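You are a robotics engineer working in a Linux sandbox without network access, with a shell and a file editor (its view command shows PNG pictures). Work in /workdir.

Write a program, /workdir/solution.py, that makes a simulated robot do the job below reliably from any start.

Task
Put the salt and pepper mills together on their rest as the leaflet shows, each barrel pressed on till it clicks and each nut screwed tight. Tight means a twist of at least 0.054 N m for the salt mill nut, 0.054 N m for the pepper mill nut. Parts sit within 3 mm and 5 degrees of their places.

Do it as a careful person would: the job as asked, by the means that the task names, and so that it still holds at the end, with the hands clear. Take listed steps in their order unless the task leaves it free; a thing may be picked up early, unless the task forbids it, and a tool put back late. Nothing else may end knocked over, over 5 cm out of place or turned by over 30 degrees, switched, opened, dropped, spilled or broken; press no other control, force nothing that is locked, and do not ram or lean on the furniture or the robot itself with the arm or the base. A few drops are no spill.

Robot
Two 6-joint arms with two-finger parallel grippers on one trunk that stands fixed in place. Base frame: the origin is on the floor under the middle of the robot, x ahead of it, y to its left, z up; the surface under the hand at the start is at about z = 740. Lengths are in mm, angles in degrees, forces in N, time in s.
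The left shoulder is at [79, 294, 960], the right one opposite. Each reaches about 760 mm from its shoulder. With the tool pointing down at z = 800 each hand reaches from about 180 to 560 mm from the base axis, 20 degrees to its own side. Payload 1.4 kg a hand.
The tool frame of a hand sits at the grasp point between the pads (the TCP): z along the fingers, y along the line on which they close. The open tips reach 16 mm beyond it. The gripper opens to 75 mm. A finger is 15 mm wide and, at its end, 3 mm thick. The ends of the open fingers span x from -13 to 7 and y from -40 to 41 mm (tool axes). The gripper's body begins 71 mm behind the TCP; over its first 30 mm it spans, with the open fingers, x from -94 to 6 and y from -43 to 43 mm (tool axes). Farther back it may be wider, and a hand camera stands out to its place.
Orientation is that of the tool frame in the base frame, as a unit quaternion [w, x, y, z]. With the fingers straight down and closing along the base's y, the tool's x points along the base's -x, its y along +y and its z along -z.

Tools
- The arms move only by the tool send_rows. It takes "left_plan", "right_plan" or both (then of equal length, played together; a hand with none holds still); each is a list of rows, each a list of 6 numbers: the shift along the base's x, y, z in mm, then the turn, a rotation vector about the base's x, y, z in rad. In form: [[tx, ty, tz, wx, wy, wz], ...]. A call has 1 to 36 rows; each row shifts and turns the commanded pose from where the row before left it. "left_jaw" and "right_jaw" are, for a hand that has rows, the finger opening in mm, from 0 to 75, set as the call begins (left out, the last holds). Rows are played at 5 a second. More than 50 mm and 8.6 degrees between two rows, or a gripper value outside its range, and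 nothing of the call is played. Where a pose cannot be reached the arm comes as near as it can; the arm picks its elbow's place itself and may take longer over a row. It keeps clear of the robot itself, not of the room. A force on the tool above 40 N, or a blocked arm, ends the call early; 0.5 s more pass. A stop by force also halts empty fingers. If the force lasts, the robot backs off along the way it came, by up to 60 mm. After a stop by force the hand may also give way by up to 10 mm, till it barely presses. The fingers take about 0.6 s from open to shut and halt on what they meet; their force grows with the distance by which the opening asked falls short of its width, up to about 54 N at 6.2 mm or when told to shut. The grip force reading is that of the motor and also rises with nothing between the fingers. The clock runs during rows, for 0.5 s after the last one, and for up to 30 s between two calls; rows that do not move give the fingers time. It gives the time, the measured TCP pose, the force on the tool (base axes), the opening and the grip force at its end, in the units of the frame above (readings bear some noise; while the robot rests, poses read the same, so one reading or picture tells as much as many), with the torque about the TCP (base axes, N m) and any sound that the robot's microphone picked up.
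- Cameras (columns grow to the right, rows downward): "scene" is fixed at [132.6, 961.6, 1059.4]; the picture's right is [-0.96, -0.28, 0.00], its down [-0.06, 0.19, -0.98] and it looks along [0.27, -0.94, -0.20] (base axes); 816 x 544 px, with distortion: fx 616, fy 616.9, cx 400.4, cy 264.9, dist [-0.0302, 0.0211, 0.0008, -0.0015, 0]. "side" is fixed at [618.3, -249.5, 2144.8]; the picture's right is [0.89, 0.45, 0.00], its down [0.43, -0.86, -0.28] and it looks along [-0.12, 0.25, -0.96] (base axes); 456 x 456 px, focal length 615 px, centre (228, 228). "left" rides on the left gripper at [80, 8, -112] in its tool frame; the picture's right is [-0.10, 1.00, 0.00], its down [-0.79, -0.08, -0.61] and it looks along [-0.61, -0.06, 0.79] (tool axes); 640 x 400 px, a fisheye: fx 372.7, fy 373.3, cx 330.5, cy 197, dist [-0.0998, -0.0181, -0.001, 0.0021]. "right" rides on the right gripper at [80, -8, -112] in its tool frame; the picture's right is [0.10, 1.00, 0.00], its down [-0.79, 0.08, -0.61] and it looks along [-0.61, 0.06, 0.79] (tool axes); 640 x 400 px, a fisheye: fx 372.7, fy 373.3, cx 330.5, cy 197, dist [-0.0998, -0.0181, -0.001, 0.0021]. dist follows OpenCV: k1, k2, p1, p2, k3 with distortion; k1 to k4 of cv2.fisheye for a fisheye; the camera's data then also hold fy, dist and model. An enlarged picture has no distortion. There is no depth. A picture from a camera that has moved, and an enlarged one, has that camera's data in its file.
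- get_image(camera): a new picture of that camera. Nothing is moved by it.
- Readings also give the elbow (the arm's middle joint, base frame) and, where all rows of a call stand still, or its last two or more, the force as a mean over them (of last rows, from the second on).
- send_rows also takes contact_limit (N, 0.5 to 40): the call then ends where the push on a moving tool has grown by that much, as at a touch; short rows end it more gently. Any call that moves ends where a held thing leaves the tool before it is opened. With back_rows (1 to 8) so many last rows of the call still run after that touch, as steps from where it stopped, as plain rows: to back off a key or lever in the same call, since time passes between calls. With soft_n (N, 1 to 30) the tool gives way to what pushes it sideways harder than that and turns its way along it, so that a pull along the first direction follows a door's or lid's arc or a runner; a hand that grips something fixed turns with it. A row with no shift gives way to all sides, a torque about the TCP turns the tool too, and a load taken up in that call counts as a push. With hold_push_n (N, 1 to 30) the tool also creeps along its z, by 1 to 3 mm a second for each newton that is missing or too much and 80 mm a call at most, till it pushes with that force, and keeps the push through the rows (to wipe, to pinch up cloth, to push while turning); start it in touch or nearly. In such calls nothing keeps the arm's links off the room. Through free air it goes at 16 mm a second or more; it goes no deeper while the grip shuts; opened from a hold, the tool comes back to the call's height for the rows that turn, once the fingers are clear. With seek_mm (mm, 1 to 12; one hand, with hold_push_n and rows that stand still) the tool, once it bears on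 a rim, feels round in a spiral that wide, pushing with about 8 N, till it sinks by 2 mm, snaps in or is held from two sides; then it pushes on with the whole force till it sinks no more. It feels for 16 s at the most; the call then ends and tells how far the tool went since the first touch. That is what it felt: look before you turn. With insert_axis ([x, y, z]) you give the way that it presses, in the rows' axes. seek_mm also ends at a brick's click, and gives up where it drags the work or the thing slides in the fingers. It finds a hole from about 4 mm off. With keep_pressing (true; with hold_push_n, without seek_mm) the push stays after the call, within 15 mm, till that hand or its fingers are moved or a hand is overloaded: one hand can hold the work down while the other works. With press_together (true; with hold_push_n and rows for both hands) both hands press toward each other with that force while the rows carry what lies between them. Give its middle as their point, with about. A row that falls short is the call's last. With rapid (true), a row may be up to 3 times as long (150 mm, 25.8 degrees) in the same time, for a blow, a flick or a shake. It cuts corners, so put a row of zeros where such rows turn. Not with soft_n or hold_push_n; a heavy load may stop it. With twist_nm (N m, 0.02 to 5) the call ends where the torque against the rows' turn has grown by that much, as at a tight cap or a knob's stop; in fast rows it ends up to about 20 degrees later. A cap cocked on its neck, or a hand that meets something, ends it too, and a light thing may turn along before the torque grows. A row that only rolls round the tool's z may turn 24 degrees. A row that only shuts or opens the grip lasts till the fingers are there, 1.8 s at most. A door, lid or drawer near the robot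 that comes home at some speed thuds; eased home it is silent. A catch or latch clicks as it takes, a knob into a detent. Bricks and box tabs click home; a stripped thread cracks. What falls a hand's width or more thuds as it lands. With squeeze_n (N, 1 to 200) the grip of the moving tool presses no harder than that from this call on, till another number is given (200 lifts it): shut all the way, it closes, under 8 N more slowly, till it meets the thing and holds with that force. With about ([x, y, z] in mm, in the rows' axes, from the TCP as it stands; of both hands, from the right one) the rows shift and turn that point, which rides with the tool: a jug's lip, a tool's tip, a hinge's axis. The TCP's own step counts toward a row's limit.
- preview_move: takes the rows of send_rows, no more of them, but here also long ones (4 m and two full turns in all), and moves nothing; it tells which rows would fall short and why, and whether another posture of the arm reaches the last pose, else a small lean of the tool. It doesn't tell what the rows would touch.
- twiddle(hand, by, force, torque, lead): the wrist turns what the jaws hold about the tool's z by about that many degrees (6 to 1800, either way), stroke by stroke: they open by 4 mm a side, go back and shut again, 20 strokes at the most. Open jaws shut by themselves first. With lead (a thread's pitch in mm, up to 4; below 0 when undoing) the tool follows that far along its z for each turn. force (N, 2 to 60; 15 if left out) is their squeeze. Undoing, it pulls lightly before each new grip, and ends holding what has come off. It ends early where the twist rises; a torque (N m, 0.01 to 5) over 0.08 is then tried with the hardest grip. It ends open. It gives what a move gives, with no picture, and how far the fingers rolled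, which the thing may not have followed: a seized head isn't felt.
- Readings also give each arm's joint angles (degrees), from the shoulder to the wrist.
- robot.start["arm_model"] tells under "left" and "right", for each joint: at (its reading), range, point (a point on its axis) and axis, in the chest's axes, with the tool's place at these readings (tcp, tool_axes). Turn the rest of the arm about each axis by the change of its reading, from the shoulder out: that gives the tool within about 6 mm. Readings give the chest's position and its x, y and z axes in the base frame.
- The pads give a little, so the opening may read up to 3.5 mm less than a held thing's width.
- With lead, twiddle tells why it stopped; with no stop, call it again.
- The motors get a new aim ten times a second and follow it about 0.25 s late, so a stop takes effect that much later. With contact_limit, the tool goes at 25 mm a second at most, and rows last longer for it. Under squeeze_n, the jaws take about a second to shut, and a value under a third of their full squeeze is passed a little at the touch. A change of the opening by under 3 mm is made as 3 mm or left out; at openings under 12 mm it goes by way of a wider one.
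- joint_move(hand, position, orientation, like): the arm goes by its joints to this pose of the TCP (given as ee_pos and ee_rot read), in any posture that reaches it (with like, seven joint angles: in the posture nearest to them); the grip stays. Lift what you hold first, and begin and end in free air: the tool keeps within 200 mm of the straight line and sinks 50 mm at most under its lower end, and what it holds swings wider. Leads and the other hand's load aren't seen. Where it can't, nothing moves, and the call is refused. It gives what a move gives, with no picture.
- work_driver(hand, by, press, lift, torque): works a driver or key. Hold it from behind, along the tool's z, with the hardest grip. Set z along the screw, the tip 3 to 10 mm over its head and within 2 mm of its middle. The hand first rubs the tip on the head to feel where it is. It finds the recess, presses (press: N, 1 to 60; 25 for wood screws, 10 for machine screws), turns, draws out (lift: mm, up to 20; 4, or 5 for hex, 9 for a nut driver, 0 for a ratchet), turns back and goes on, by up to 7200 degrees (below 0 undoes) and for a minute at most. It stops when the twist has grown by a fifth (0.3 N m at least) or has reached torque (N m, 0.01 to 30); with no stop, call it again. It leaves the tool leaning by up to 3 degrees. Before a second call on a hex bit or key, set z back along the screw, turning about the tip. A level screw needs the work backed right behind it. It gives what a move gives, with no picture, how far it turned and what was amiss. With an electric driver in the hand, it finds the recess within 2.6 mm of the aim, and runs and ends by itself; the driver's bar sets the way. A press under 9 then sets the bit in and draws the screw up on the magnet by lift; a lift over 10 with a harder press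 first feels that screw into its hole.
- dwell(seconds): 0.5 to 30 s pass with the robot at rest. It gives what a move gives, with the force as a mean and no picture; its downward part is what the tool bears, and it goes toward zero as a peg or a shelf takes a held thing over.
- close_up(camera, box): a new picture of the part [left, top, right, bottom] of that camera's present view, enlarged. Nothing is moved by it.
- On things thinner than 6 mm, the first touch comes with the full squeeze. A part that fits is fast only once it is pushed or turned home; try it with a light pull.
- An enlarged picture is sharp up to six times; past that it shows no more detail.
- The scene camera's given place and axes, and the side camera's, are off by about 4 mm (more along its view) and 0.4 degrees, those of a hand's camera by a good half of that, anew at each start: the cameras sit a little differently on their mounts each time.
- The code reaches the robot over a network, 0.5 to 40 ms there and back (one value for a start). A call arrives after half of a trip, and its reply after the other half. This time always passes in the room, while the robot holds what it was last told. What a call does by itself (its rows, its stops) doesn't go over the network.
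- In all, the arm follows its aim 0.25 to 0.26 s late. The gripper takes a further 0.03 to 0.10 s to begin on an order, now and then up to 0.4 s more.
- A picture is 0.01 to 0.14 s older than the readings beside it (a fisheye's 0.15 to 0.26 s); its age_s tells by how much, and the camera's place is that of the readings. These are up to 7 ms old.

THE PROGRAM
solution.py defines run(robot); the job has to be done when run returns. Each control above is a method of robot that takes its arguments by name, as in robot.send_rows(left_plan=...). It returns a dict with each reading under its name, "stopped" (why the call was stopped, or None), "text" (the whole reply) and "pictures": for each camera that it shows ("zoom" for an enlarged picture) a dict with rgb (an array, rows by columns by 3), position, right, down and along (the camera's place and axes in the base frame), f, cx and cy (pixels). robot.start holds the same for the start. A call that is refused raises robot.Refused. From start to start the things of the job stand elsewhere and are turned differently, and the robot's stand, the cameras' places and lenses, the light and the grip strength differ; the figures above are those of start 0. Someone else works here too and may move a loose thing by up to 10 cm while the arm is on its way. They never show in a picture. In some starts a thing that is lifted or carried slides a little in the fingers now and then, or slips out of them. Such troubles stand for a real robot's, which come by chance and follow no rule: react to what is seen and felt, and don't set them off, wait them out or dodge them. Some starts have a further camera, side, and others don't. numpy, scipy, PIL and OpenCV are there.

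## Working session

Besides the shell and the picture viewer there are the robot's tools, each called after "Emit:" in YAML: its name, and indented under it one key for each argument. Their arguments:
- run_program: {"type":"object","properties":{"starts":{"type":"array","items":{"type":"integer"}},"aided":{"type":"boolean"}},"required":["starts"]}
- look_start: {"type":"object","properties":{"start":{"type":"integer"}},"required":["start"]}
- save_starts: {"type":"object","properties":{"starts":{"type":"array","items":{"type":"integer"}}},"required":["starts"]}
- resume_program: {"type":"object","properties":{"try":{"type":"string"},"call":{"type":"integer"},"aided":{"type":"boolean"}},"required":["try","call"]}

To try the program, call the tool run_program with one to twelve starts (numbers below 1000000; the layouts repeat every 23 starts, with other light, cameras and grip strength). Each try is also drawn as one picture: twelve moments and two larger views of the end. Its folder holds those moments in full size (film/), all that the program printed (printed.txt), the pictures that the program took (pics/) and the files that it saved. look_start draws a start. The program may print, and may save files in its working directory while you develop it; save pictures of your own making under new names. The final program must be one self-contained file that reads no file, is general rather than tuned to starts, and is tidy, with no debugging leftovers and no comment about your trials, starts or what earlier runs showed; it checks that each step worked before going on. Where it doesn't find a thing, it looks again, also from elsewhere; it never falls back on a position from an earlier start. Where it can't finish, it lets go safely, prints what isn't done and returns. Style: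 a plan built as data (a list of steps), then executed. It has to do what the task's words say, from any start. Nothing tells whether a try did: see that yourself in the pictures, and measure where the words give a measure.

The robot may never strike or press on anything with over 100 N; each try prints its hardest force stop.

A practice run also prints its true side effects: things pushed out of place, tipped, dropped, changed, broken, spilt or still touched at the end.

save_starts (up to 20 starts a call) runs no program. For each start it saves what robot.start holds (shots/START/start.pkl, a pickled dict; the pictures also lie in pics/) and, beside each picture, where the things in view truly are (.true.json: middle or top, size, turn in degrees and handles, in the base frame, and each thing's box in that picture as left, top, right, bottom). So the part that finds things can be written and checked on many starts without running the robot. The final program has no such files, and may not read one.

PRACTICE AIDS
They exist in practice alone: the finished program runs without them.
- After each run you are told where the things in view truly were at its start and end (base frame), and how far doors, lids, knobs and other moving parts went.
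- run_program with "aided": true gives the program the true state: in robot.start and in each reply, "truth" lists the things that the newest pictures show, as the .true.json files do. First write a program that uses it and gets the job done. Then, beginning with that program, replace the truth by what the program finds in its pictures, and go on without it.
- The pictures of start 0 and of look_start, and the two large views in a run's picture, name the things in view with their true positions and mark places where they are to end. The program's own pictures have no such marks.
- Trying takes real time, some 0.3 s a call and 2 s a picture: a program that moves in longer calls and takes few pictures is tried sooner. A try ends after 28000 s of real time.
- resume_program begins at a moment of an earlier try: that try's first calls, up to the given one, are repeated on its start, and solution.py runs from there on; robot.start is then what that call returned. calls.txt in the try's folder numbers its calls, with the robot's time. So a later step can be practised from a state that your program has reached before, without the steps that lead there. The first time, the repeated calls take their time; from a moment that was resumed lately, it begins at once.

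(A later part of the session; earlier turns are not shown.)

```bash
cd /workdir; cat m/d_belief.py m/b_shapes.py
```

```text
from c_vision import *


# ---------------------------------------------------------------- what is believed about arms and things

def spread(x, y, z, roll_deg, pitch_deg, yaw_deg):
    """The covariance of a twist with these standard deviations."""
    return np.diag(np.square([x, y, z, roll_deg * DEG, pitch_deg * DEG, yaw_deg * DEG]))


def turned(T, covariance):
    """A twist's covariance, taken from the frame T to the frame that T is given in."""
    return adjoint(T) @ covariance @ adjoint(T).T


class Belief:
    """A Kalman filter over the errors of the arms, the cameras and the things' poses."""

    def __init__(self):
        self.covariance = np.zeros((0, 0))
        self.members = []

    def enrol(self, member, covariance):
        first = len(self.covariance)
        self.covariance = block_diag(self.covariance, covariance)
        self.members.append(member)
        return slice(first, len(self.covariance))

    def rows(self, columns):
        return np.eye(len(self.covariance))[columns]

    def replace(self, columns, rows, noise=0.0):
        """The errors in these columns become rows @ (all errors), plus noise."""
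        self.covariance[columns] = rows @ self.covariance
        self.covariance[:, columns] = self.covariance @ rows.T
        self.covariance[columns, columns] += noise

    def update(self, H, information, pull):
        """Takes in a measurement of H @ (all errors), given in information form."""
        PH = self.covariance @ H.T
        gain = PH @ np.linalg.inv(np.eye(len(H)) + information @ H @ PH)
        P = self.covariance - gain @ information @ PH.T
        self.covariance = (P + P.T) / 2
        change = gain @ pull
        for member in self.members:
            member.correct(change[member.columns])


class Frame:
    """A pose on a parent frame (None is the room), known up to a small twist in its own axes."""

    def __init__(self, belief, parent, local, covariance):
        self.belief, self.parent, self.local = belief, parent, local
        self.columns = belief.enrol(self, covariance)

    @property
    def pose(self):
        return self.parent.pose @ self.local if self.parent else self.local

    def sensitivity(self):
        """The twist of this frame that each of the filter's errors causes."""
        own = self.belief.rows(self.columns)
        return own + adjoint(inverse(self.local)) @ self.parent.sensitivity() if self.parent else own

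    def seen_from(self, other):
        """The pose in the other frame, and its sensitivity."""
        if other is None:
            return self.pose, self.sensitivity()
        T = inverse(other.pose) @ self.pose
        return T, self.sensitivity() - adjoint(inverse(T)) @ other.sensitivity()

    def correct(self, twist):
        self.local = self.local @ from_twist(twist)

    def reset(self, parent, local, covariance):
        self.parent, self.local = parent, local
        self.belief.replace(self.columns, 0 * self.belief.rows(self.columns), covariance)

    def hang_on(self, parent):
        self.local, rows = self.seen_from(parent)
        self.parent = parent
        self.belief.replace(self.columns, rows)

    def loosen(self, covariance):
        self.belief.covariance[self.columns, self.columns] += covariance

    def confine(self, other, point, axis, value, deviation):
        """Takes in that a point of this frame has the given coordinate in the other frame."""
        T, rows = self.seen_from(other)
        along = T[axis, :3]
        miss = value - along @ point - T[axis, 3]
        self.belief.update(np.r_[along, np.cross(point, along)][None] @ rows, np.eye(1) / deviation ** 2, [miss / deviation ** 2])


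class Hand:
    """Where a hand truly is, given its joint readings.

    The errors are a twist of the arm's stand and, for each joint, an offset, a flex for each N m of load,
    a play, and a drift that takes up the remainder and changes as the arm moves.
    """
    parent = None
    USUAL = np.array([[0, 0, -3, 0, -0.4, 0], [0] * 6, [0, 0.03, 0.05, 0.45, 1, 0.5], [0.13, 0, 0, 0, 0, 0], [0] * 6])
    UNSURE = np.array([[9, 6, 4, 0.5, 0.5, 0.6], [0.3, 0.5, 0.5, 1.7, 1.7, 2.5], [0.01, 0.04, 0.05, 0.3, 0.4, 0.5],
                       [0.05, 0.02, 0.02, 0.03, 0.05, 0.05], [0.07, 0.04, 0.05, 0.12, 0.12, 0.15]])
    UNITS = np.where(np.arange(30).reshape(5, 6) < 3, 1, DEG)

    def __init__(self, belief, side, q):
        self.belief, self.side, self.q = belief, side, q
        self.errors, self.slack = self.USUAL * self.UNITS, np.zeros(6)
        self.columns = belief.enrol(self, np.diag((self.UNSURE * self.UNITS).ravel() ** 2))
        self.pose = self.at(q)

    def correct(self, change):
        self.errors = self.errors + change.reshape(5, 6)
        self.pose = self.at(self.q)

    def stand(self):
        pivot = shift(*shoulder(self.side))
        return pivot @ from_twist(self.errors[0]) @ inverse(pivot)

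    def causes(self, q):
        return np.array([np.ones(6), gravity_torques(self.side, q), -self.slack, np.ones(6)])

    def bend(self, q):
        return (self.errors[1:] * self.causes(q)).sum(0)

    def at(self, q):
        return self.stand() @ forward(self.side, q + self.bend(q))

    def readings_for(self, T):
        """The joint readings at which the hand truly has each pose, and the room that they leave."""
        true, room = joints_for(self.side, inverse(self.stand()) @ T)
        q = true - self.bend(true if true.ndim == 1 else self.q)
        return q, np.minimum(room, np.minimum(q - JOINT_LOW, JOINT_HIGH - q).min(-1))

    def sensitivity(self):
        twists = joint_twists(self.side, self.q + self.bend(self.q))
        blocks = [adjoint(shift(*shoulder(self.side)))] + [twists * cause for cause in self.causes(self.q)]
        return adjoint(inverse(self.pose) @ self.stand()) @ np.hstack(blocks) @ self.belief.rows(self.columns)

    def follow(self, path):
        """Takes in that the joints went along this path."""
        start = self.q
        for q in path:
            self.slack, self.q = np.clip(self.slack + (q - self.q) / (0.13 * DEG), -1, 1), q
        kept = np.exp(-0.01 - np.linalg.norm(self.q - start) / (25 * DEG))
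        self.errors[4] *= kept
        drift = slice(self.columns.stop - 6, self.columns.stop)
        self.belief.replace(drift, kept * self.belief.rows(drift), (1 - kept ** 2) * np.diag((self.UNSURE[4] * DEG) ** 2))
        self.pose = self.at(self.q)


def camera_mount(side):
    m = SIDES[side]
    return shift(79.5, -7.9 * m, -112.5) @ spin(2, -0.1 * m) @ spin(1, -37.7 * DEG) @ spin(2, np.pi / 2)


def joint_readings(side, reply):
    """The joint angles, sharpened by the pose that is read beside them."""
    q = np.delete(reply[f'{side}_joint angles'], 2) * DEG
    rotation = Rotation.from_quat(np.roll(reply[f'{side}_ee_rot'], -1)).as_matrix()
    miss = step_between(forward(side, q), pose(reply[f'{side}_ee_pos'], rotation))
    weights = np.repeat([1 / 0.12, 1 / 0.0008], 3)
    system = np.r_[jacobian(side, q) * weights[:, None], np.eye(6) / 0.0006]
    return q + np.linalg.lstsq(system, np.r_[miss * weights, np.zeros(6)], rcond=None)[0]


def step_between(A, B):
    """The shift and the turn from A to B, in base axes."""
    return np.r_[B[:3, 3] - A[:3, 3], Rotation.from_matrix(B[:3, :3] @ A[:3, :3].T).as_rotvec()]


def model_error(T, points):
    """How far a fit to these edge samples can be off because the shape is not exact."""
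    centre = points.mean(0)
    size = max(4.0, np.sqrt(((points - centre) ** 2).sum(1).mean()))
    depth = (inverse(T)[:3, 3] - centre) * 0.08 / size
    return turned(shift(*centre), block_diag(0.1 ** 2 * np.eye(3) + np.outer(depth, depth), (0.15 / size) ** 2 * np.eye(3)))
from a_geometry import *


# ---------------------------------------------------------------- shapes of the things

Edges = namedtuple('Edges', 'points tangents')


def pick_edges(edges, chosen):
    return Edges(edges.points[chosen], edges.tangents[chosen])


def join_edges(parts):
    return Edges(*(np.concatenate(field) for field in zip(*parts)))


def moved_edges(T, edges):
    return Edges(carry(T, edges.points), edges.tangents @ np.swapaxes(T[..., :3, :3], -1, -2))


def polyline(corners, step=1.0):
    """Edge samples along straight lines from corner to corner."""
    parts = []
    for a, b in itertools.pairwise(np.array(corners, float)):
        count = max(1, round(np.linalg.norm(b - a) / step))
        parts.append(Edges(a + (b - a) * ((np.arange(count) + 0.5) / count)[:, None], np.tile(unit(b - a), (count, 1))))
    return join_edges(parts)


def arc(centre, radius, step, start=0.0, sweep=2 * np.pi):
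    count = max(3, round(radius * sweep / step))
    a = start + sweep * (np.arange(count) + 0.5) / count
    return Edges(centre + radius * np.c_[np.cos(a), np.sin(a), 0 * a], np.c_[-np.sin(a), np.cos(a), 0 * a])


def grid(*axes):
    return np.stack(np.meshgrid(*axes, indexing='ij'), -1).reshape(-1, len(axes))


def box_corners(low, high):
    return grid(*zip(low, high)).astype(float)


def box_edges(low, high, eye, step=1.0):
    """The edges of a box that border on a face turned to the eye."""
    parts = []
    for a, b in itertools.combinations(box_corners(low, high), 2):
        shared = a == b
        if shared.sum() == 2 and (shared & np.where(a == low, eye < a, eye > a)).any():
            parts.append(polyline([a, b], step))
    return join_edges(parts)


def evened(edges, eye, centre, step):
    """One sample at the most for each small cell of the view from the eye."""
    cells = np.round(unit(edges.points - eye) * np.linalg.norm(eye - centre) / step) @ [1, 4e3, 16e6]
    return pick_edges(edges, np.sort(np.unique(cells, return_index=True)[1]))


class Hull:
    """The convex hull of some corners."""

    def __init__(self, corners):
        self.corners = np.array(corners, float)
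        self.planes = np.unique(np.round(ConvexHull(corners).equations, 4), axis=0)

    def distance(self, points):
        return (points @ self.planes[:, :3].T + self.planes[:, 3]).max(-1)

    def hides(self, eye, points, grow=-0.1):
        slope = (points - eye) @ self.planes[:, :3].T
        slope[np.abs(slope) < 1e-9] = 1e-9
        cut = (grow - self.planes[:, :3] @ eye - self.planes[:, 3]) / slope
        return np.where(slope < 0, cut, 0).max(1) < np.where(slope > 0, cut, 1).min(1).clip(None, 1)


class Block(Hull):
    """A box with the lines that mark it out in a picture; they repeat every period round its z."""
    round = False
    key_period = None

    def __init__(self, low, high, lines, period):
        super().__init__(box_corners(low, high))
        self.lines, self.period = join_edges(lines), period
        self.centre, self.restings = self.corners.mean(0), [np.eye(4)]
        self.skin = grid(*(np.linspace(a, b, round((b - a) / 10) + 1) for a, b in zip(low[:2], high[:2])), high[2:])

    def edges(self, eye, key=None):
        return self.lines


class Lathe:
    """A turned part, given by its section as (radius, height) corners, counter-clockwise.

    A keyed part also has features that repeat every key_period round its axis; key(eye) gives their edges.
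    The bands (radius, bottom, top) are the cylinders that the hand has to keep clear of.
    """
    round = True

    def __init__(self, section, key=None, key_period=None, bands=None):
        self.section = np.array(section, float)
        self.key, self.key_period = key, key_period
        self.radius, self.height = self.section.max(0)
        self.bands = bands or [(self.radius, 0, self.height)]
        self.corners = box_corners((-self.radius, -self.radius, 0), (self.radius, self.radius, self.height))
        self.centre = self.corners.mean(0)
        self.sides = np.roll(self.section, -1, 0) - self.section
        self.normals = unit(self.sides[:, ::-1] * [1, -1])
        self.sharp = (self.normals * np.roll(self.normals, 1, 0)).sum(1) < 0.85
        self.step = min(1.3, self.radius / 12)
        self.side_of, self.part_of = self._spread(np.linalg.norm(self.sides, axis=1) / self.step)
        self.corner_of, turn = self._spread(self.section[:, 0] * 2 * np.pi / self.step)
        self.angle_of = 2 * np.pi * turn
        self.solid = np.zeros((int(self.height * 10) + 21, int(self.radius * 10) + 11), np.uint8)
        cv2.fillPoly(self.solid, [np.round((self.section + [0, 1]) * 10).astype(np.int32)], 1)
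        self.solid = cv2.erode(self.solid, np.ones((3, 3), np.uint8))
        self.skin = np.concatenate([arc((0, 0, z), radius, 9).points for radius, bottom, top in self.bands
                                    for z in np.linspace(bottom, top, int((top - bottom) / 9) + 2)])
        self.restings = self._restings()

    def _restings(self):
        """The ways in which it can lie on a level top, upright first."""
        heights, radii = np.nonzero(self.solid)
        balance = np.array([0, np.average(heights, weights=radii) / 10 - 1])
        hull, poses = ConvexHull(np.r_[self.section, self.section * [-1, 1]]), []
        for (a, b), (out, up, offset) in zip(hull.points[hull.simplices], hull.equations):
            if out > -1e-6 and (balance - a) @ (b - a) > 0 > (balance - b) @ (b - a):
                poses.append(shift(z=-offset) @ spin(1, np.arctan2(abs(out), -up)))
        return [shift(x=-carry(T, self.centre[None])[0, 0]) @ T for T in sorted(poses, key=tilt)]

    @staticmethod
    def _spread(counts):
        counts = np.ceil(counts).astype(int)
        return np.repeat(np.arange(len(counts)), counts), np.concatenate([(np.arange(n) + 0.5) / max(n, 1) for n in counts])

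    def hides(self, eye, points):
        ray = unit(eye - points)
        a = np.maximum((ray[:, :2] ** 2).sum(1), 1e-6)
        b = (ray[:, :2] * points[:, :2]).sum(1) / a
        half = np.sqrt(np.maximum(b ** 2 - ((points[:, :2] ** 2).sum(1) - self.radius ** 2) / a, 0))
        ends = np.sort((np.array([0, self.height]) - points[:, 2:]) / (ray[:, 2:] + 1e-9), axis=1)
        first, last = np.maximum(np.maximum(-b - half, ends[:, 0]), 0.5), np.minimum(-b + half, ends[:, 1])
        X = points[:, None] + ray[:, None] * (first[:, None] + (last - first)[:, None] * np.linspace(0, 1, 24) ** 1.5)[..., None]
        rows = np.clip(X[..., 2] * 10 + 10.5, 0, self.solid.shape[0] - 1).astype(int)
        columns = np.minimum(np.hypot(X[..., 0], X[..., 1]) * 10 + 0.5, self.solid.shape[1] - 1).astype(int)
        return (last > first) & self.solid[rows, columns].any(1)

    def turned_edges(self, eye):
        """The outline and the creases of the turned body, hidden or not."""
        out, bearing = np.hypot(eye[0], eye[1]), np.arctan2(eye[1], eye[0])
        at = self.section[self.side_of] + self.sides[self.side_of] * self.part_of[:, None]
        normal = self.normals[self.side_of]
        cosine = (at[:, 0] * normal[:, 0] - normal[:, 1] * (eye[2] - at[:, 1])) / (normal[:, 0] * out + 1e-9)
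        grazed = (np.abs(cosine) < 1) & (normal[:, 0] > 0)
        along = unit(self.sides[self.side_of[grazed]])
        parts = []
        for sign in (1, -1):
            a = bearing + sign * np.arccos(cosine[grazed])
            parts.append(Edges(*(np.c_[v[:, 0] * np.cos(a), v[:, 0] * np.sin(a), v[:, 1]] for v in (at[grazed], along))))
        at = self.section[self.corner_of]
        to_eye = np.c_[out * np.cos(self.angle_of - bearing) - at[:, 0], eye[2] - at[:, 1]]
        after, before = ((to_eye * self.normals[self.corner_of - k]).sum(1) > 0 for k in (0, 1))
        shown = (after != before) | (self.sharp[self.corner_of] & after)
        at, a = at[shown], self.angle_of[shown]
        parts.append(Edges(np.c_[at[:, 0] * np.cos(a), at[:, 0] * np.sin(a), at[:, 1]], np.c_[-np.sin(a), np.cos(a), 0 * a]))
        return join_edges(parts)

    def edges(self, eye, key=None):
        edges = self.turned_edges(eye)
        return evened(pick_edges(edges, ~self.hides(eye, edges.points)), eye, self.centre, self.step)

    def key_edges(self, eye, angle):
        turns = spin(2, angle + np.arange(0, 2 * np.pi - 0.01, self.key_period))
        return join_edges([moved_edges(T, self.key(self, eye @ T[:3, :3])) for T in turns])

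    def distance(self, points):
        out, best = np.hypot(points[..., 0], points[..., 1]), np.inf
        for radius, bottom, top in self.bands:
            a, b = out - radius, np.maximum(bottom - points[..., 2], points[..., 2] - top)
            best = np.minimum(best, np.hypot(np.maximum(a, 0), np.maximum(b, 0)) + np.minimum(np.maximum(a, b), 0))
        return best


class Shaft(Lathe):
    """The shaft: turned at both ends, with a square bar between them."""

    def edges(self, eye, key=None):
        edges = super().edges(eye)
        if key is None:
            return edges
        z = edges.points[:, 2]
        return join_edges([pick_edges(edges, (z < BAR_BOTTOM - 0.1) | (z > BAR_TOP + 0.1)), self.key_edges(eye, key)])


def slot_edges(shape, eye):
    """The walls of a slot in the foot's spigot, and the side of the bridge below it."""
    parts = [polyline([(BRIDGE, -10, BRIDGE_TOP), (BRIDGE, 10, BRIDGE_TOP)], 1.0)]
    for y in (-SLOT / 2, SLOT / 2):
        parts.append(polyline([(18, y, 28), (21.3, y, 28)], 0.4))
        if eye[1] * y < y * y:
            parts.append(polyline([(17, y, 20), (22.3, y, 20)], 0.8))
        for x in (17, 22.3):
            if eye[1] * y < y * y or (eye[0] > x) == (x > 20):
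                parts.append(polyline([(x, y, 20), (x, y, 27)], 0.8))
    edges = join_edges(parts)
    return pick_edges(edges, ~shape.hides(eye, edges.points + 6 * unit(eye - edges.points)))


def lug_edges(shape, eye):
    edges = box_edges((16.9, -LUG / 2, LUG_BOTTOM), (LUG_OUT, LUG / 2, LUG_TOP), eye, 0.5)
    return pick_edges(edges, ~shape.hides(eye, edges.points))


def square_hole_edges(shape, eye):
    return polyline([(SQUARE / 2, -SQUARE / 2, 36), (SQUARE / 2, SQUARE / 2, 36)], 0.4)


def bar_edges(shape, eye):
    a = BAR / 2
    edges = join_edges([polyline([(a, a, BAR_BOTTOM), (a, a, BAR_TOP)], 1.1), polyline([(a, -a, BAR_TOP), (a, a, BAR_TOP)], 1.1)])
    return pick_edges(edges, np.full(len(edges.points), eye[0] > a or eye[1] > a))


def rounded_rectangle(a, b, z, radius):
    lines = []
    for k, (x, y) in enumerate(((1, 1), (-1, 1), (-1, -1), (1, -1))):
        lines.append(arc((x * (a - radius), y * (b - radius), z), radius, 2.0, k * np.pi / 2, np.pi / 2))
        ends = [(x * a, radius - b, z), (x * a, b - radius, z)] if x == y else [(radius - a, y * b, z), (a - radius, y * b, z)]
        lines.append(polyline(ends, 2.0))
    return lines


def rest_lines():
    """The rest's outline, its two recesses and the dot beside each."""
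    circles = [arc((x + dx, y, 20), radius, 2.0) for x in (-50, 50) for dx, y, radius in ((0, 9.5, 28.15), (-28, -36, 8))]
    return rounded_rectangle(100, 52, 20, 12.4) + circles


def finger_lines():
    """The outline of the open fingertips as the hand's camera sees it."""
    corners = (((5.2, 37.5, 12.7), (-6.6, 37.5, 11.7), (-27.1, 37.5, -15.7)),
               ((5.55, 40.23, 13.5), (5.9, 41.83, 3.3), (6.5, 44.37, -13.7)), ((5.2, 37.7, 12.7), (5.2, 38.9, 12.7)))
    return [polyline(np.array(line) * (1, sign, 1), step) for sign in (-1, 1) for line, step in zip(corners, (1, 1, 0.2))]


SLOT, LUG, LUG_BOTTOM, LUG_TOP, LUG_OUT, SQUARE = 6.8, 5.8, 5.2, 11.3, 21.5, 6.4
BRIDGE, BRIDGE_TOP, BAR, BAR_BOTTOM, BAR_TOP = 8.6, 4.0, 5.85, 25.5, 138.0
SHAPES = {
    'rest': Block((-100, -52, 0), (100, 52, 20), rest_lines(), 2 * np.pi),
    'holder': Block((-62, -26, 0), (62, 26, 18), rounded_rectangle(62, 26, 18, 5), np.pi),
    'fingers': Block((-28, -45, -16), (7, 45, 16), finger_lines(), 2 * np.pi),
    'foot': Lathe([(3.2, 0), (26.2, 0), (27, 0.8), (27, 20), (22.5, 20), (22.5, 27), (21.5, 28), (18.25, 28), (17.25, 27),
                   (17.25, 16), (13, 16), (13, 4), (4.3, 4), (3.2, 3)], slot_edges, np.pi, [(27, 0, 20), (22.5, 20, 28)]),
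    'shaft': Shaft([(0, 0), (2.2, 0), (3, 0.8), (3, 3.6), (11.4, 3.6), (11.4, 8), (6.35, BAR_BOTTOM), (3.6, BAR_BOTTOM), (3.6, BAR_TOP),
                    (2.4, BAR_TOP), (2.4, 149.3), (1.7, 150), (0, 150)], bar_edges, np.pi / 2, [(11.4, 4, 26), (4.2, 0, 150)]),
    'ring': Lathe([(13, 0), (16.2, 0), (17, 0.8), (17, 22), (10.5, 22), (10.5, 14), (12.3, 0.8)], lug_edges, np.pi,
                  [(17, 0, 22), (LUG_OUT, LUG_BOTTOM, LUG_TOP)]),
    'sleeve': Lathe([(5.5, 0), (7.5, 0), (7.5, 22), (5.5, 22), (4.5, 21), (4.5, 1)]),
    'barrel': Lathe([(23.8, 0), (27, 0), (27, 12), (25.8, 20), (24, 28), (22.9, 36), (22.2, 44), (22.05, 52), (22.5, 60),
                     (23.4, 68), (24.8, 76), (25.5, 81), (25, 84), (16, 84), (16, 60), (17.3, 10), (23.8, 10)],
                    bands=[(27, 0, 24), (24, 24, 72), (25.5, 72, 84)]),
    'collar': Lathe([(6, 0), (14.2, 0), (15, 0.8), (15, 7), (21, 7), (21, 10), (12, 10), (12, 18), (11, 19), (4.5, 19),
                     (4.5, 1.5)], bands=[(21, 0, 10), (12, 10, 19)]),
    'head': Lathe([(0, 0), (24, 0), (25.2, 3), (25.7, 7), (25.9, 12), (26, 17), (25.35, 22), (23.9, 26), (21.55, 29),
                   (18.8, 32), (11, 34.7), (6, 35.7), (0, 36)], square_hole_edges, np.pi / 2),
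    'nut': Lathe([(0, 0), (7.3, 0), (7.3, 3), (9.8, 5), (9.8, 15), (7, 18), (0, 18)]),
}

# How each part is handled. seat: its height over the floor of the recess. entries: the heights above the seat
# at which it enters another thing closely. slides: the height at which it may be let go. grips: the heights on the part
# at which it is taken from its top and from its bottom. width: its width there.
Handling = namedtuple('Handling', 'seat entries slides grips width')
PARTS = {
    'foot': Handling(0, [(7, 'rest')], 3, (17.5, 6), 54),
    'shaft': Handling(0.7, [(12, 'foot')], 2.5, (72, 72), 6),
    'ring': Handling(16, [(12, 'foot')], 4.3, (20.5, 2), 34),
    'sleeve': Handling(27.5, [(124, 'shaft')], 13, (15, 7), 15),
    'barrel': Handling(20, [(8, 'foot')], 9.5, (46, 46), 46),
    'collar': Handling(97, [(54, 'shaft'), (7, 'barrel')], 3.5, (20, -1.5), 28),
    'head': Handling(107, [(44, 'shaft')], 5, (14, 12), 52),
    'nut': Handling(143, [(8, 'shaft')], 9.5, (12, 8), 19.6),
}
HOVER, SHAFT_TIP = 40, 151
```

```bash
cd /workdir; cat m/a_geometry.py | sed -n 1,200p; cat dev.py; cat x4.py; cat build.py
```

```text
"""Put the salt and pepper mills together on their rest.

The hand cameras find the parts by fitting edge models to enlarged pictures. The same fits calibrate
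the soft arms as they work. The job is a list of steps; each is planned, done and then checked by eye.
Lengths are in mm, forces in N and angles in rad unless a name says otherwise.
"""
import itertools
import re
from collections import namedtuple

import cv2
import numpy as np
from scipy.linalg import block_diag
from scipy.ndimage import gaussian_filter1d
from scipy.spatial import ConvexHull, cKDTree
from scipy.spatial.distance import cdist
from scipy.spatial.transform import Rotation

DEG = np.pi / 180
TABLE = 740.0
UP = np.array([0.0, 0.0, 1.0])


class Trouble(Exception):
    """A move or a check did not come out as planned."""


class Hopeless(Exception):
    """Trying again would not help."""


# ---------------------------------------------------------------- rigid motions

def unit(v):
    return v / (np.linalg.norm(v, axis=-1, keepdims=True) + 1e-12)


def wrap(angle, period=2 * np.pi):
    return (angle + period / 2) % period - period / 2


def spin(axis, angle):
    """Poses that turn about a coordinate axis, one for each angle."""
    angle = np.asarray(angle, float)
    i, j = (axis + 1) % 3, (axis + 2) % 3
    out = np.zeros(angle.shape + (4, 4))
    out[..., axis, axis] = out[..., 3, 3] = 1
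    out[..., i, i] = out[..., j, j] = np.cos(angle)
    out[..., j, i] = np.sin(angle)
    out[..., i, j] = -np.sin(angle)
    return out


def shift(x=0.0, y=0.0, z=0.0):
    """Poses that shift, one for each set of distances."""
    x, y, z = np.broadcast_arrays(x, y, z)
    out = np.zeros(x.shape + (4, 4)) + np.eye(4)
    out[..., 0, 3], out[..., 1, 3], out[..., 2, 3] = x, y, z
    return out


def pose(position, rotation):
    out = np.eye(4)
    out[:3, :3], out[:3, 3] = rotation, position
    return out


def inverse(T):
    out = np.array(T)
    out[..., :3, :3] = np.swapaxes(T[..., :3, :3], -1, -2)
    out[..., :3, 3] = -np.einsum('...ji,...j->...i', T[..., :3, :3], T[..., :3, 3])
    return out


def carry(T, points):
    """The points as moved by each pose."""
    return points @ np.swapaxes(T[..., :3, :3], -1, -2) + T[..., None, :3, 3]


def from_twist(x):
    return pose(x[:3], cv2.Rodrigues(np.array(x[3:], float))[0])


def to_twist(T):
    return np.r_[T[:3, 3], Rotation.from_matrix(T[:3, :3]).as_rotvec()]


def adjoint(T):
    """Takes a small twist from the frame T to the frame that T is given in."""
    out = np.zeros((6, 6))
    out[:3, :3] = out[3:, 3:] = T[:3, :3]
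    out[:3, 3:] = np.cross(T[:3, 3], T[:3, :3].T).T
    return out


def between(A, B, part):
    """The pose that lies this part of the way from A to B."""
    return A @ from_twist(to_twist(inverse(A) @ B) * part)


def aligned(T, axis):
    """T, turned about its origin by the least angle that puts its z along the axis."""
    turn = np.cross(T[:3, 2], axis)
    turn = unit(turn) * np.arctan2(np.linalg.norm(turn), T[:3, 2] @ axis)
    return pose(T[:3, 3], cv2.Rodrigues(turn)[0] @ T[:3, :3])


def swung(centre, angle):
    """The motions that turn things about the upright line through the centre, one for each angle."""
    return shift(*centre) @ spin(2, angle) @ shift(*-centre)


def tilt(T):
    return np.arccos(np.clip(T[2, 2], -1, 1))


def heading(T):
    return np.arctan2(T[1, 0], T[0, 0])


def tool_turn(yaw, pitch):
    """The tool pointing down, then leant by pitch toward the direction yaw."""
    return spin(2, yaw) @ spin(1, np.pi - pitch)


# ---------------------------------------------------------------- the arms' build

SIDES = {'left': -1, 'right': 1}
JOINT_LOW = np.array([-148, -88, 2, -88, 2, -118]) * DEG
JOINT_HIGH = np.array([173, 118, 175, 88, 178, 118]) * DEG
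STIFFNESS = np.array([80, 80, 80, 11, 10, 10]) * 1000.0
UPPER_ARM, FOREARM, WRIST, HAND = 264.0, np.array([-60.0, 0, 245]), 74.0, np.array([44.0, 0, 166.5])
MASSES = (0, 1.47, 1.0, 0.47, 0.4, 0.6)


def shoulder(side):
    return np.array([60.0, -300.0 * SIDES[side], 960.0])


def links(side, q):
    """The frames of the six joints and of the tool, for each set of joint angles."""
    m = SIDES[side]
    frames = [shift(*shoulder(side)) @ spin(2, m * q[..., 0])]
    frames.append(frames[-1] @ shift(x=20) @ spin(1, q[..., 1]))
    frames.append(frames[-1] @ shift(z=UPPER_ARM) @ spin(1, q[..., 2]))
    frames.append(frames[-1] @ shift(*FOREARM) @ spin(1, q[..., 3]))
    frames.append(frames[-1] @ shift(z=WRIST) @ spin(0, m * (q[..., 4] - np.pi / 2)))
    frames.append(frames[-1] @ spin(2, m * q[..., 5]))
    frames.append(frames[-1] @ shift(*HAND))
    return frames


def forward(side, q):
    return links(side, q)[-1]


def joint_twists(side, q):
    """One column for each joint: the twist, in base axes about the origin, that a turn of it gives."""
    m = SIDES[side]
    frames = links(side, q)
    axes = np.array([s * F[:3, k] for F, k, s in zip(frames, (2, 1, 1, 1, 0, 2), (m, 1, 1, 1, m, m))])
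    return np.r_[np.cross([F[:3, 3] for F in frames[:6]], axes).T, axes.T]


def jacobian(side, q):
    """One column for each joint: the shift of the TCP and the turn of the tool, in base axes."""
    return adjoint(shift(*-forward(side, q)[:3, 3])) @ joint_twists(side, q)


def gravity_torques(side, q):
    at = [F[:3, 3] for F in links(side, q)]
    centres = [at[0], (at[1] + at[2]) / 2, (at[2] + at[3]) / 2, 0.3 * at[3] + 0.7 * at[4], at[4],
               carry(forward(side, q), np.array([[-38.0, 0, -100]]))[0]]
    twists = joint_twists(side, q)
    rise = twists[2] + np.cross(twists[3:].T[None], np.array(centres)[:, None])[..., 2]
    return -9.81e-3 * (np.tril(rise) * np.array(MASSES)[:, None]).sum(0)


def joints_for(side, T):
    """Joint angles for each tool pose, and the room that they leave: below 0 it is out of reach."""
    m = SIDES[side]
    wrist = T[..., :3, 3] - T[..., :3, :3] @ HAND - shoulder(side)
    swing = np.arctan2(wrist[..., 1], wrist[..., 0])
    L = spin(2, -swing) @ T
    nod = np.arctan2(L[..., 0, 2], L[..., 2, 2]) % (2 * np.pi)
    out = np.hypot(wrist[..., 0], wrist[..., 1]) - 20 - WRIST * np.sin(nod)
    high = wrist[..., 2] - WRIST * np.cos(nod)
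    length = np.linalg.norm(FOREARM)
    cosine = (out ** 2 + high ** 2 - UPPER_ARM ** 2 - length ** 2) / (2 * UPPER_ARM * length)
    bend = np.arccos(np.clip(cosine, -1, 1))
    q2 = np.arctan2(out, high) - np.arctan2(length * np.sin(bend), UPPER_ARM + length * np.cos(bend))
    q3 = bend + np.arctan2(-FOREARM[0], FOREARM[2])
    q = np.stack([m * swing, q2, q3, nod - q2 - q3, np.pi / 2 - m * np.arcsin(np.clip(L[..., 1, 2], -1, 1)),
                  m * np.arctan2(L[..., 1, 0], L[..., 1, 1])], -1)
    room = np.minimum(q - JOINT_LOW, JOINT_HIGH - q).min(-1)
    return q, np.minimum(room, np.where(cosine < 1, 0.6 * (bend - 6 * DEG), -1))
# ---- development harness (never part of the final program)
import pickle, time, sys, io, os, traceback
np.set_printoptions(precision=1,suppress=True,linewidth=220)
LOG=None; STATE=dict(view=None,n=0,im=None,tap=None)
def log(*a):
    global LOG
    if LOG is None: LOG=open('log.txt','w')
    t=STATE['tap']; print(f"[{t.n if t else 0}]",*a,file=LOG,flush=True)
class Tap:
    def __init__(s,robot,n=0):
        s.robot=robot; s.start=robot.start; s.Refused=robot.Refused; s.f=open('tap.pkl','wb'); s.n=n; s.t={}; STATE['tap']=s; s.clock=0
        s.put('start',{},robot.start)
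    def put(s,name,kw,r):
        r=dict(r); r['pictures']={k:dict(v,rgb=None) for k,v in r.get('pictures',{}).items()}
        pickle.dump((name,kw,r),s.f); s.f.flush()
    def __getattr__(s,name):
        def call(**kw):
            t=time.time(); r=getattr(s.robot,name)(**kw); s.n+=1; a=s.t.setdefault(name,[0,0]); a[0]+=1; a[1]+=round(time.time()-t,1)
            s.put(name,kw,r); s.clock=r.get('clock',s.clock)
            if r.get('truth'): STATE['truth']=r['truth']
            extra=[l for l in r['text'].split('\n') if re.search('sound|click|thud|crack|leant|reach|slid|left the|heard',l)]
            if r['stopped'] or (extra and name!='preview_move'): log('!!',name,r['stopped'],' | '.join(extra)[:300])
            return r
        return call
def canvas(view):
    if STATE['view'] is not view:
        STATE['view']=view; STATE['n']+=1; STATE['im']=(255*(view.rgb[...,::-1]/255.)**.7).astype(np.uint8).copy(); STATE['row']=0
    return STATE['im']
def draw(view,T,points,col,text=None):
    im=canvas(view)
    for u in view.project(carry(T,points)): im[max(0,min(639,int(u[1]+.5))):int(u[1]+2.5),max(0,int(u[0]+.5)):int(u[0]+2.5)]=col
    if text: STATE['row']+=1; cv2.putText(im,text,(4,640-20*STATE['row']+10),0,.65,(0,255,255),2)
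    os.makedirs('v',exist_ok=True); cv2.imwrite(f"v/{STATE['n']:03d}.jpg",im,[cv2.IMWRITE_JPEG_QUALITY,85])
def tw(x): return np.r_[x[:3],np.degrees(x[3:])]
def truth(near,radius=45):
    t=STATE.get('truth') or []
    if isinstance(t,dict): t=t.get('things',[])
    return ' '.join(f"{x['name'].split()[-1]}({x['centre'][0]},{x['centre'][1]},{x['centre'][2]} y{x['yaw']} t{x['tilt']})" for x in t if 'centre' in x and np.hypot(*(np.array(x['centre'][:2])-near[:2]))<radius)
def note(tag,*a):
    if tag=='TROUBLE': STATE['troubles']=STATE.get('troubles',0)+1
    if tag=='observe':
        arm,view,thing,F,moved=a; d=step_between(thing.pose,arm.camera.pose@F.pose)
        draw(view,F.pose,F.points,(0,255,0) if F.support>.3 else (0,0,255),f'{thing.kind} {F.support:.2f}')
        log(f"v{STATE['n']} {arm.side[0]} see {thing.kind} {F.support:.2f} s{F.surprise:.0f} n{len(F.points)} d{tw(d)[:5]}",'MOVED' if moved else '')
    elif tag=='key':
        view,thing,T,votes=a; draw(view,T,thing.shape.key_edges(inverse(T)[:3,3],thing.key).points,(255,0,255))
        v=np.roll(votes,-votes.argmax()); log(f"    key {thing.key/DEG:.1f} now {votes.argmax()*.5:.1f} peak {votes.max():.0f} next {v[16:-16].max():.0f} world {heading(thing.keyed_pose)/DEG:.1f}")
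    elif tag=='inspect':
        hint,best,close=a; canvas(close); draw(close,np.eye(4),np.zeros((0,3)),0,f'hint {hint.kind} {hint.support:.2f}')
        log(f"v{STATE['n']} inspect {hint.kind} {hint.support:.2f} at {hint.pose[:2,3]} ->",[(b.kind,round(float(b.support),2),round(float(b.evidence),1)) for b in best[:3]])
    elif tag=='things':
        for t in sorted(a[0].scene.things,key=lambda t:t.kind): log('THING',t.kind,t.centre,f'key {heading(t.keyed_pose)/DEG:.0f} sup',np.round(t.supports,2).tolist(),'tone',np.array(t.tones))
        for arm in a[0].arms: log(arm.side,*(arm.hand.errors/Hand.UNITS)[:2],arm.camera.local[:3,3])
        cv2.imwrite('busy.png',cv2.resize(np.clip(a[0].scene.busy.reshape(66,-1)*2500,0,255).astype(np.uint8)[::-1,::-1],None,fx=5,fy=5,interpolation=0))
    elif tag=='plan':
        part,arm,g,c1,c=a; log(f'PLAN {part.kind} at {part.centre} {arm.side} pitch {PITCHES[tuple(g)]/DEG:.0f} bearing {BEARINGS[tuple(g)]/DEG:.0f} pick {c1:.1f} total {c:.1f}')
    elif tag=='grip':
        arm,part=a; log('grip',part.kind,arm.opening,'force',arm.wrench[:3],'pads on part',carry(inverse(part.pose)@arm.hand.pose,GRIP_POINT[None])[0])
    elif tag=='lower':
        arm,h,T=a; log(f'  lower {h:.1f} miss',arm.miss(T,arm.held.local[:3,3]),'F',arm.wrench[:3])
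    elif tag=='line_up':
        arm,T,part=a; log('line_up miss',arm.miss(T,part.local[:3,3]),'turn',tw(step_between(T,arm.hand.pose))[3:])
    elif tag=='wiggle': log('  wiggle',f'{a[1]:.1f} -> {a[2]:.1f}',a[0].wrench[:3])
    elif tag=='stroke': c=a[0]; log(f'STROKE hold {c[0].side} pitch {np.degrees(np.arccos(-c[1][2,2])):.0f} turn pitch {np.degrees(np.arccos(-c[3][2,2])):.0f} angle {c[4]/DEG:.0f} merit {a[1]:.0f}')
    elif tag=='met': log('met',a[1])
    elif tag=='seated':
        job,mill,part=a; log('SEATED',mill.name,part.kind,tw(to_twist(inverse(job.seat_pose(mill,part.kind))@part.pose))[:3],f'tilt {tilt(part.pose)/DEG:.1f}','TRUE',truth(part.centre))
    else: log(tag,*a)
class Pk(pickle.Pickler):
    def persistent_id(s,o):
        if isinstance(o,Tap): return ('tap',)
        if isinstance(o,type) and globals().get(o.__name__) is o and o.__name__ in ('Job','Mill','Scene','Belief','Thing','Frame','Hand','Arm','Planner','Place'): return ('cls',o.__name__)
        if isinstance(o,(Hull,Lathe)): return ('shape',[k for k,v in SHAPES.items() if v is o][0])
class Un(pickle.Unpickler):
    def persistent_load(s,p): return STATE['tap'] if p[0]=='tap' else globals()[p[1]] if p[0]=='cls' else SHAPES[p[1]]
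def checkpoint(job,name):
    for arm in job.arms: arm.reply=dict(arm.reply,pictures={})
    with open(f'ck_{name}.pkl','wb') as f: pickle.dump(STATE['tap'].n,f); Pk(f).dump(job)
def restore(robot,path):
    f=open(path,'rb'); n=pickle.load(f); Tap(robot,n); job=Un(f).load()
    for o,d in [(job.scene,dict(lost=[],decoys=[])),(job.planner,dict(latest=[],shunned=[]))]+[(a,dict(jaw=50,station=parking(a.side),stationed=getattr(a,'parked',False))) for a in job.arms]+[(m,dict(latched=False)) for m in job.mills.values()]:
        for k,v in d.items(): o.__dict__.setdefault(k,v)
    return job
def experiment(job,mill,holder,arm,on_nut,angle):
    head,nut=mill.parts['head'],mill.parts['nut']; V=STATE['variant']
    def stroke(squeeze,**options):
        centre=nut.pose[:3,3]; T=shift(*centre)@on_nut
        arm.settle(T)
        arm.hold(6,jaw=0,squeeze_n=squeeze); w0=arm.wrench; op=arm.opening; gf=arm.reply[f'{arm.side}_grip_force']; done=angle
        try: job.swing(arm,centre,T,angle,3,**options)
        except Trouble as t:
            done=-step_between(T,arm.hand.pose)[5]%(2*np.pi); done=done if done<angle+.3 else 0; log('   stopped after',done/DEG,t)
        w1=arm.wrench; arm.hold(2); w2=arm.wrench; cracked='crack' in arm.reply['text']
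        arm.hold(4,jaw=42); w3=arm.wrench
        job.swing(arm,centre,swung(centre,-done)@T,-done-1e-3,step=15*DEG,rapid=True)
        arm.rebase(0.5)
        nut.loosen(spread(0.2,0.2,1,0.2,0.2,0))
        job.scene.look(arm,nut,head)
        gap=(inverse(head.pose)@nut.pose)[2,3]-36
        log(f'STROKE sq {squeeze} {options} open {op} gf {gf} gap {gap:.2f} Mz {w0[5]:.0f} {w1[5]:.0f} {w2[5]:.0f} {w3[5]:.0f} F',w2[:3],'holder',holder.opening,holder.wrench[5],'TRUE',truth(nut.centre))
        return gap
    for held in (False,True):
        if held:
            holder.hold(6,jaw=0,squeeze_n=32); holder.station,holder.stationed=holder.hand.pose,True; log('HOLDER',holder.opening,holder.wrench)
        gaps=[]
        while len(gaps)<(3 if not held and V%3 else 2600*DEG/angle+4) and not (len(gaps)>3 and gaps[-4]-gaps[-1]<0.25):
            gaps.append(stroke(7,**(dict(twist_nm=0.08) if held and V%2 and len(gaps) in (1,2) else {})))
    if V%2: stroke(20,twist_nm=0.06); stroke(20,twist_nm=0.1)
    for squeeze in (4,7,10,15,22,32,50): stroke(squeeze)
def run(robot):
    t0=time.time(); V=STATE['variant']=int(abs(robot.start['left_ee_pos'][0]*10+robot.start['right_ee_pos'][1]*10))%12
    job=Job(Tap(robot)); mill='pepper' if V%4==3 else 'salt'; log('VARIANT',V,mill)
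    try:
        for k,step in enumerate(PLAN):
            if step.arguments and step.arguments[0]!=mill: continue
            checkpoint(job,k); log('=====',k,step.words,f'clock {STATE["tap"].clock:.0f} real {time.time()-t0:.0f} cpu {time.process_time():.0f}')
            reason=job.attempt(step)
            if reason: print('FAIL',k,step.words,reason); log('FAIL',reason); break
            if time.time()-t0>5000: print('TIME',k); break
        else: checkpoint(job,k+1); log('===== end',k+1); print('DONE')
    except Exception as e:
        log(traceback.format_exc()[-1200:]); print('CRASH',k,step.words,repr(e))
    print(V,mill,f'real {time.time()-t0:.0f}',STATE['tap'].n,'calls; troubles',STATE.get('troubles',0))
import sys,glob,re
# usage: build.py final | build.py driver.py LAST [run step]
src=''
for f in sorted(glob.glob('/workdir/m/[a-z]_*.py')):
    src+=re.sub(r'^from [a-z]_\w+ import \*\n','',open(f).read(),flags=re.M)
if sys.argv[1]=='final':
    src=re.sub(r'^ *note\(.*\)\n','',src,flags=re.M)
else:
    R=(sys.argv[3],int(sys.argv[4])) if len(sys.argv)>3 else None
    src+='\n'+open('/workdir/dev.py').read()+f'\nLAST={sys.argv[2]}\nRESUME={R!r}\n'+open('/workdir/'+sys.argv[1]).read()
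    if R:
        import pickle; print('resume at call',pickle.load(open(f'/workdir/runs/{R[0]}/ck_{R[1]}.pkl','rb')))
open('/workdir/solution.py','w').write(src); compile(src,'solution.py','exec'); print(len(src.split('\n')),'lines')
```

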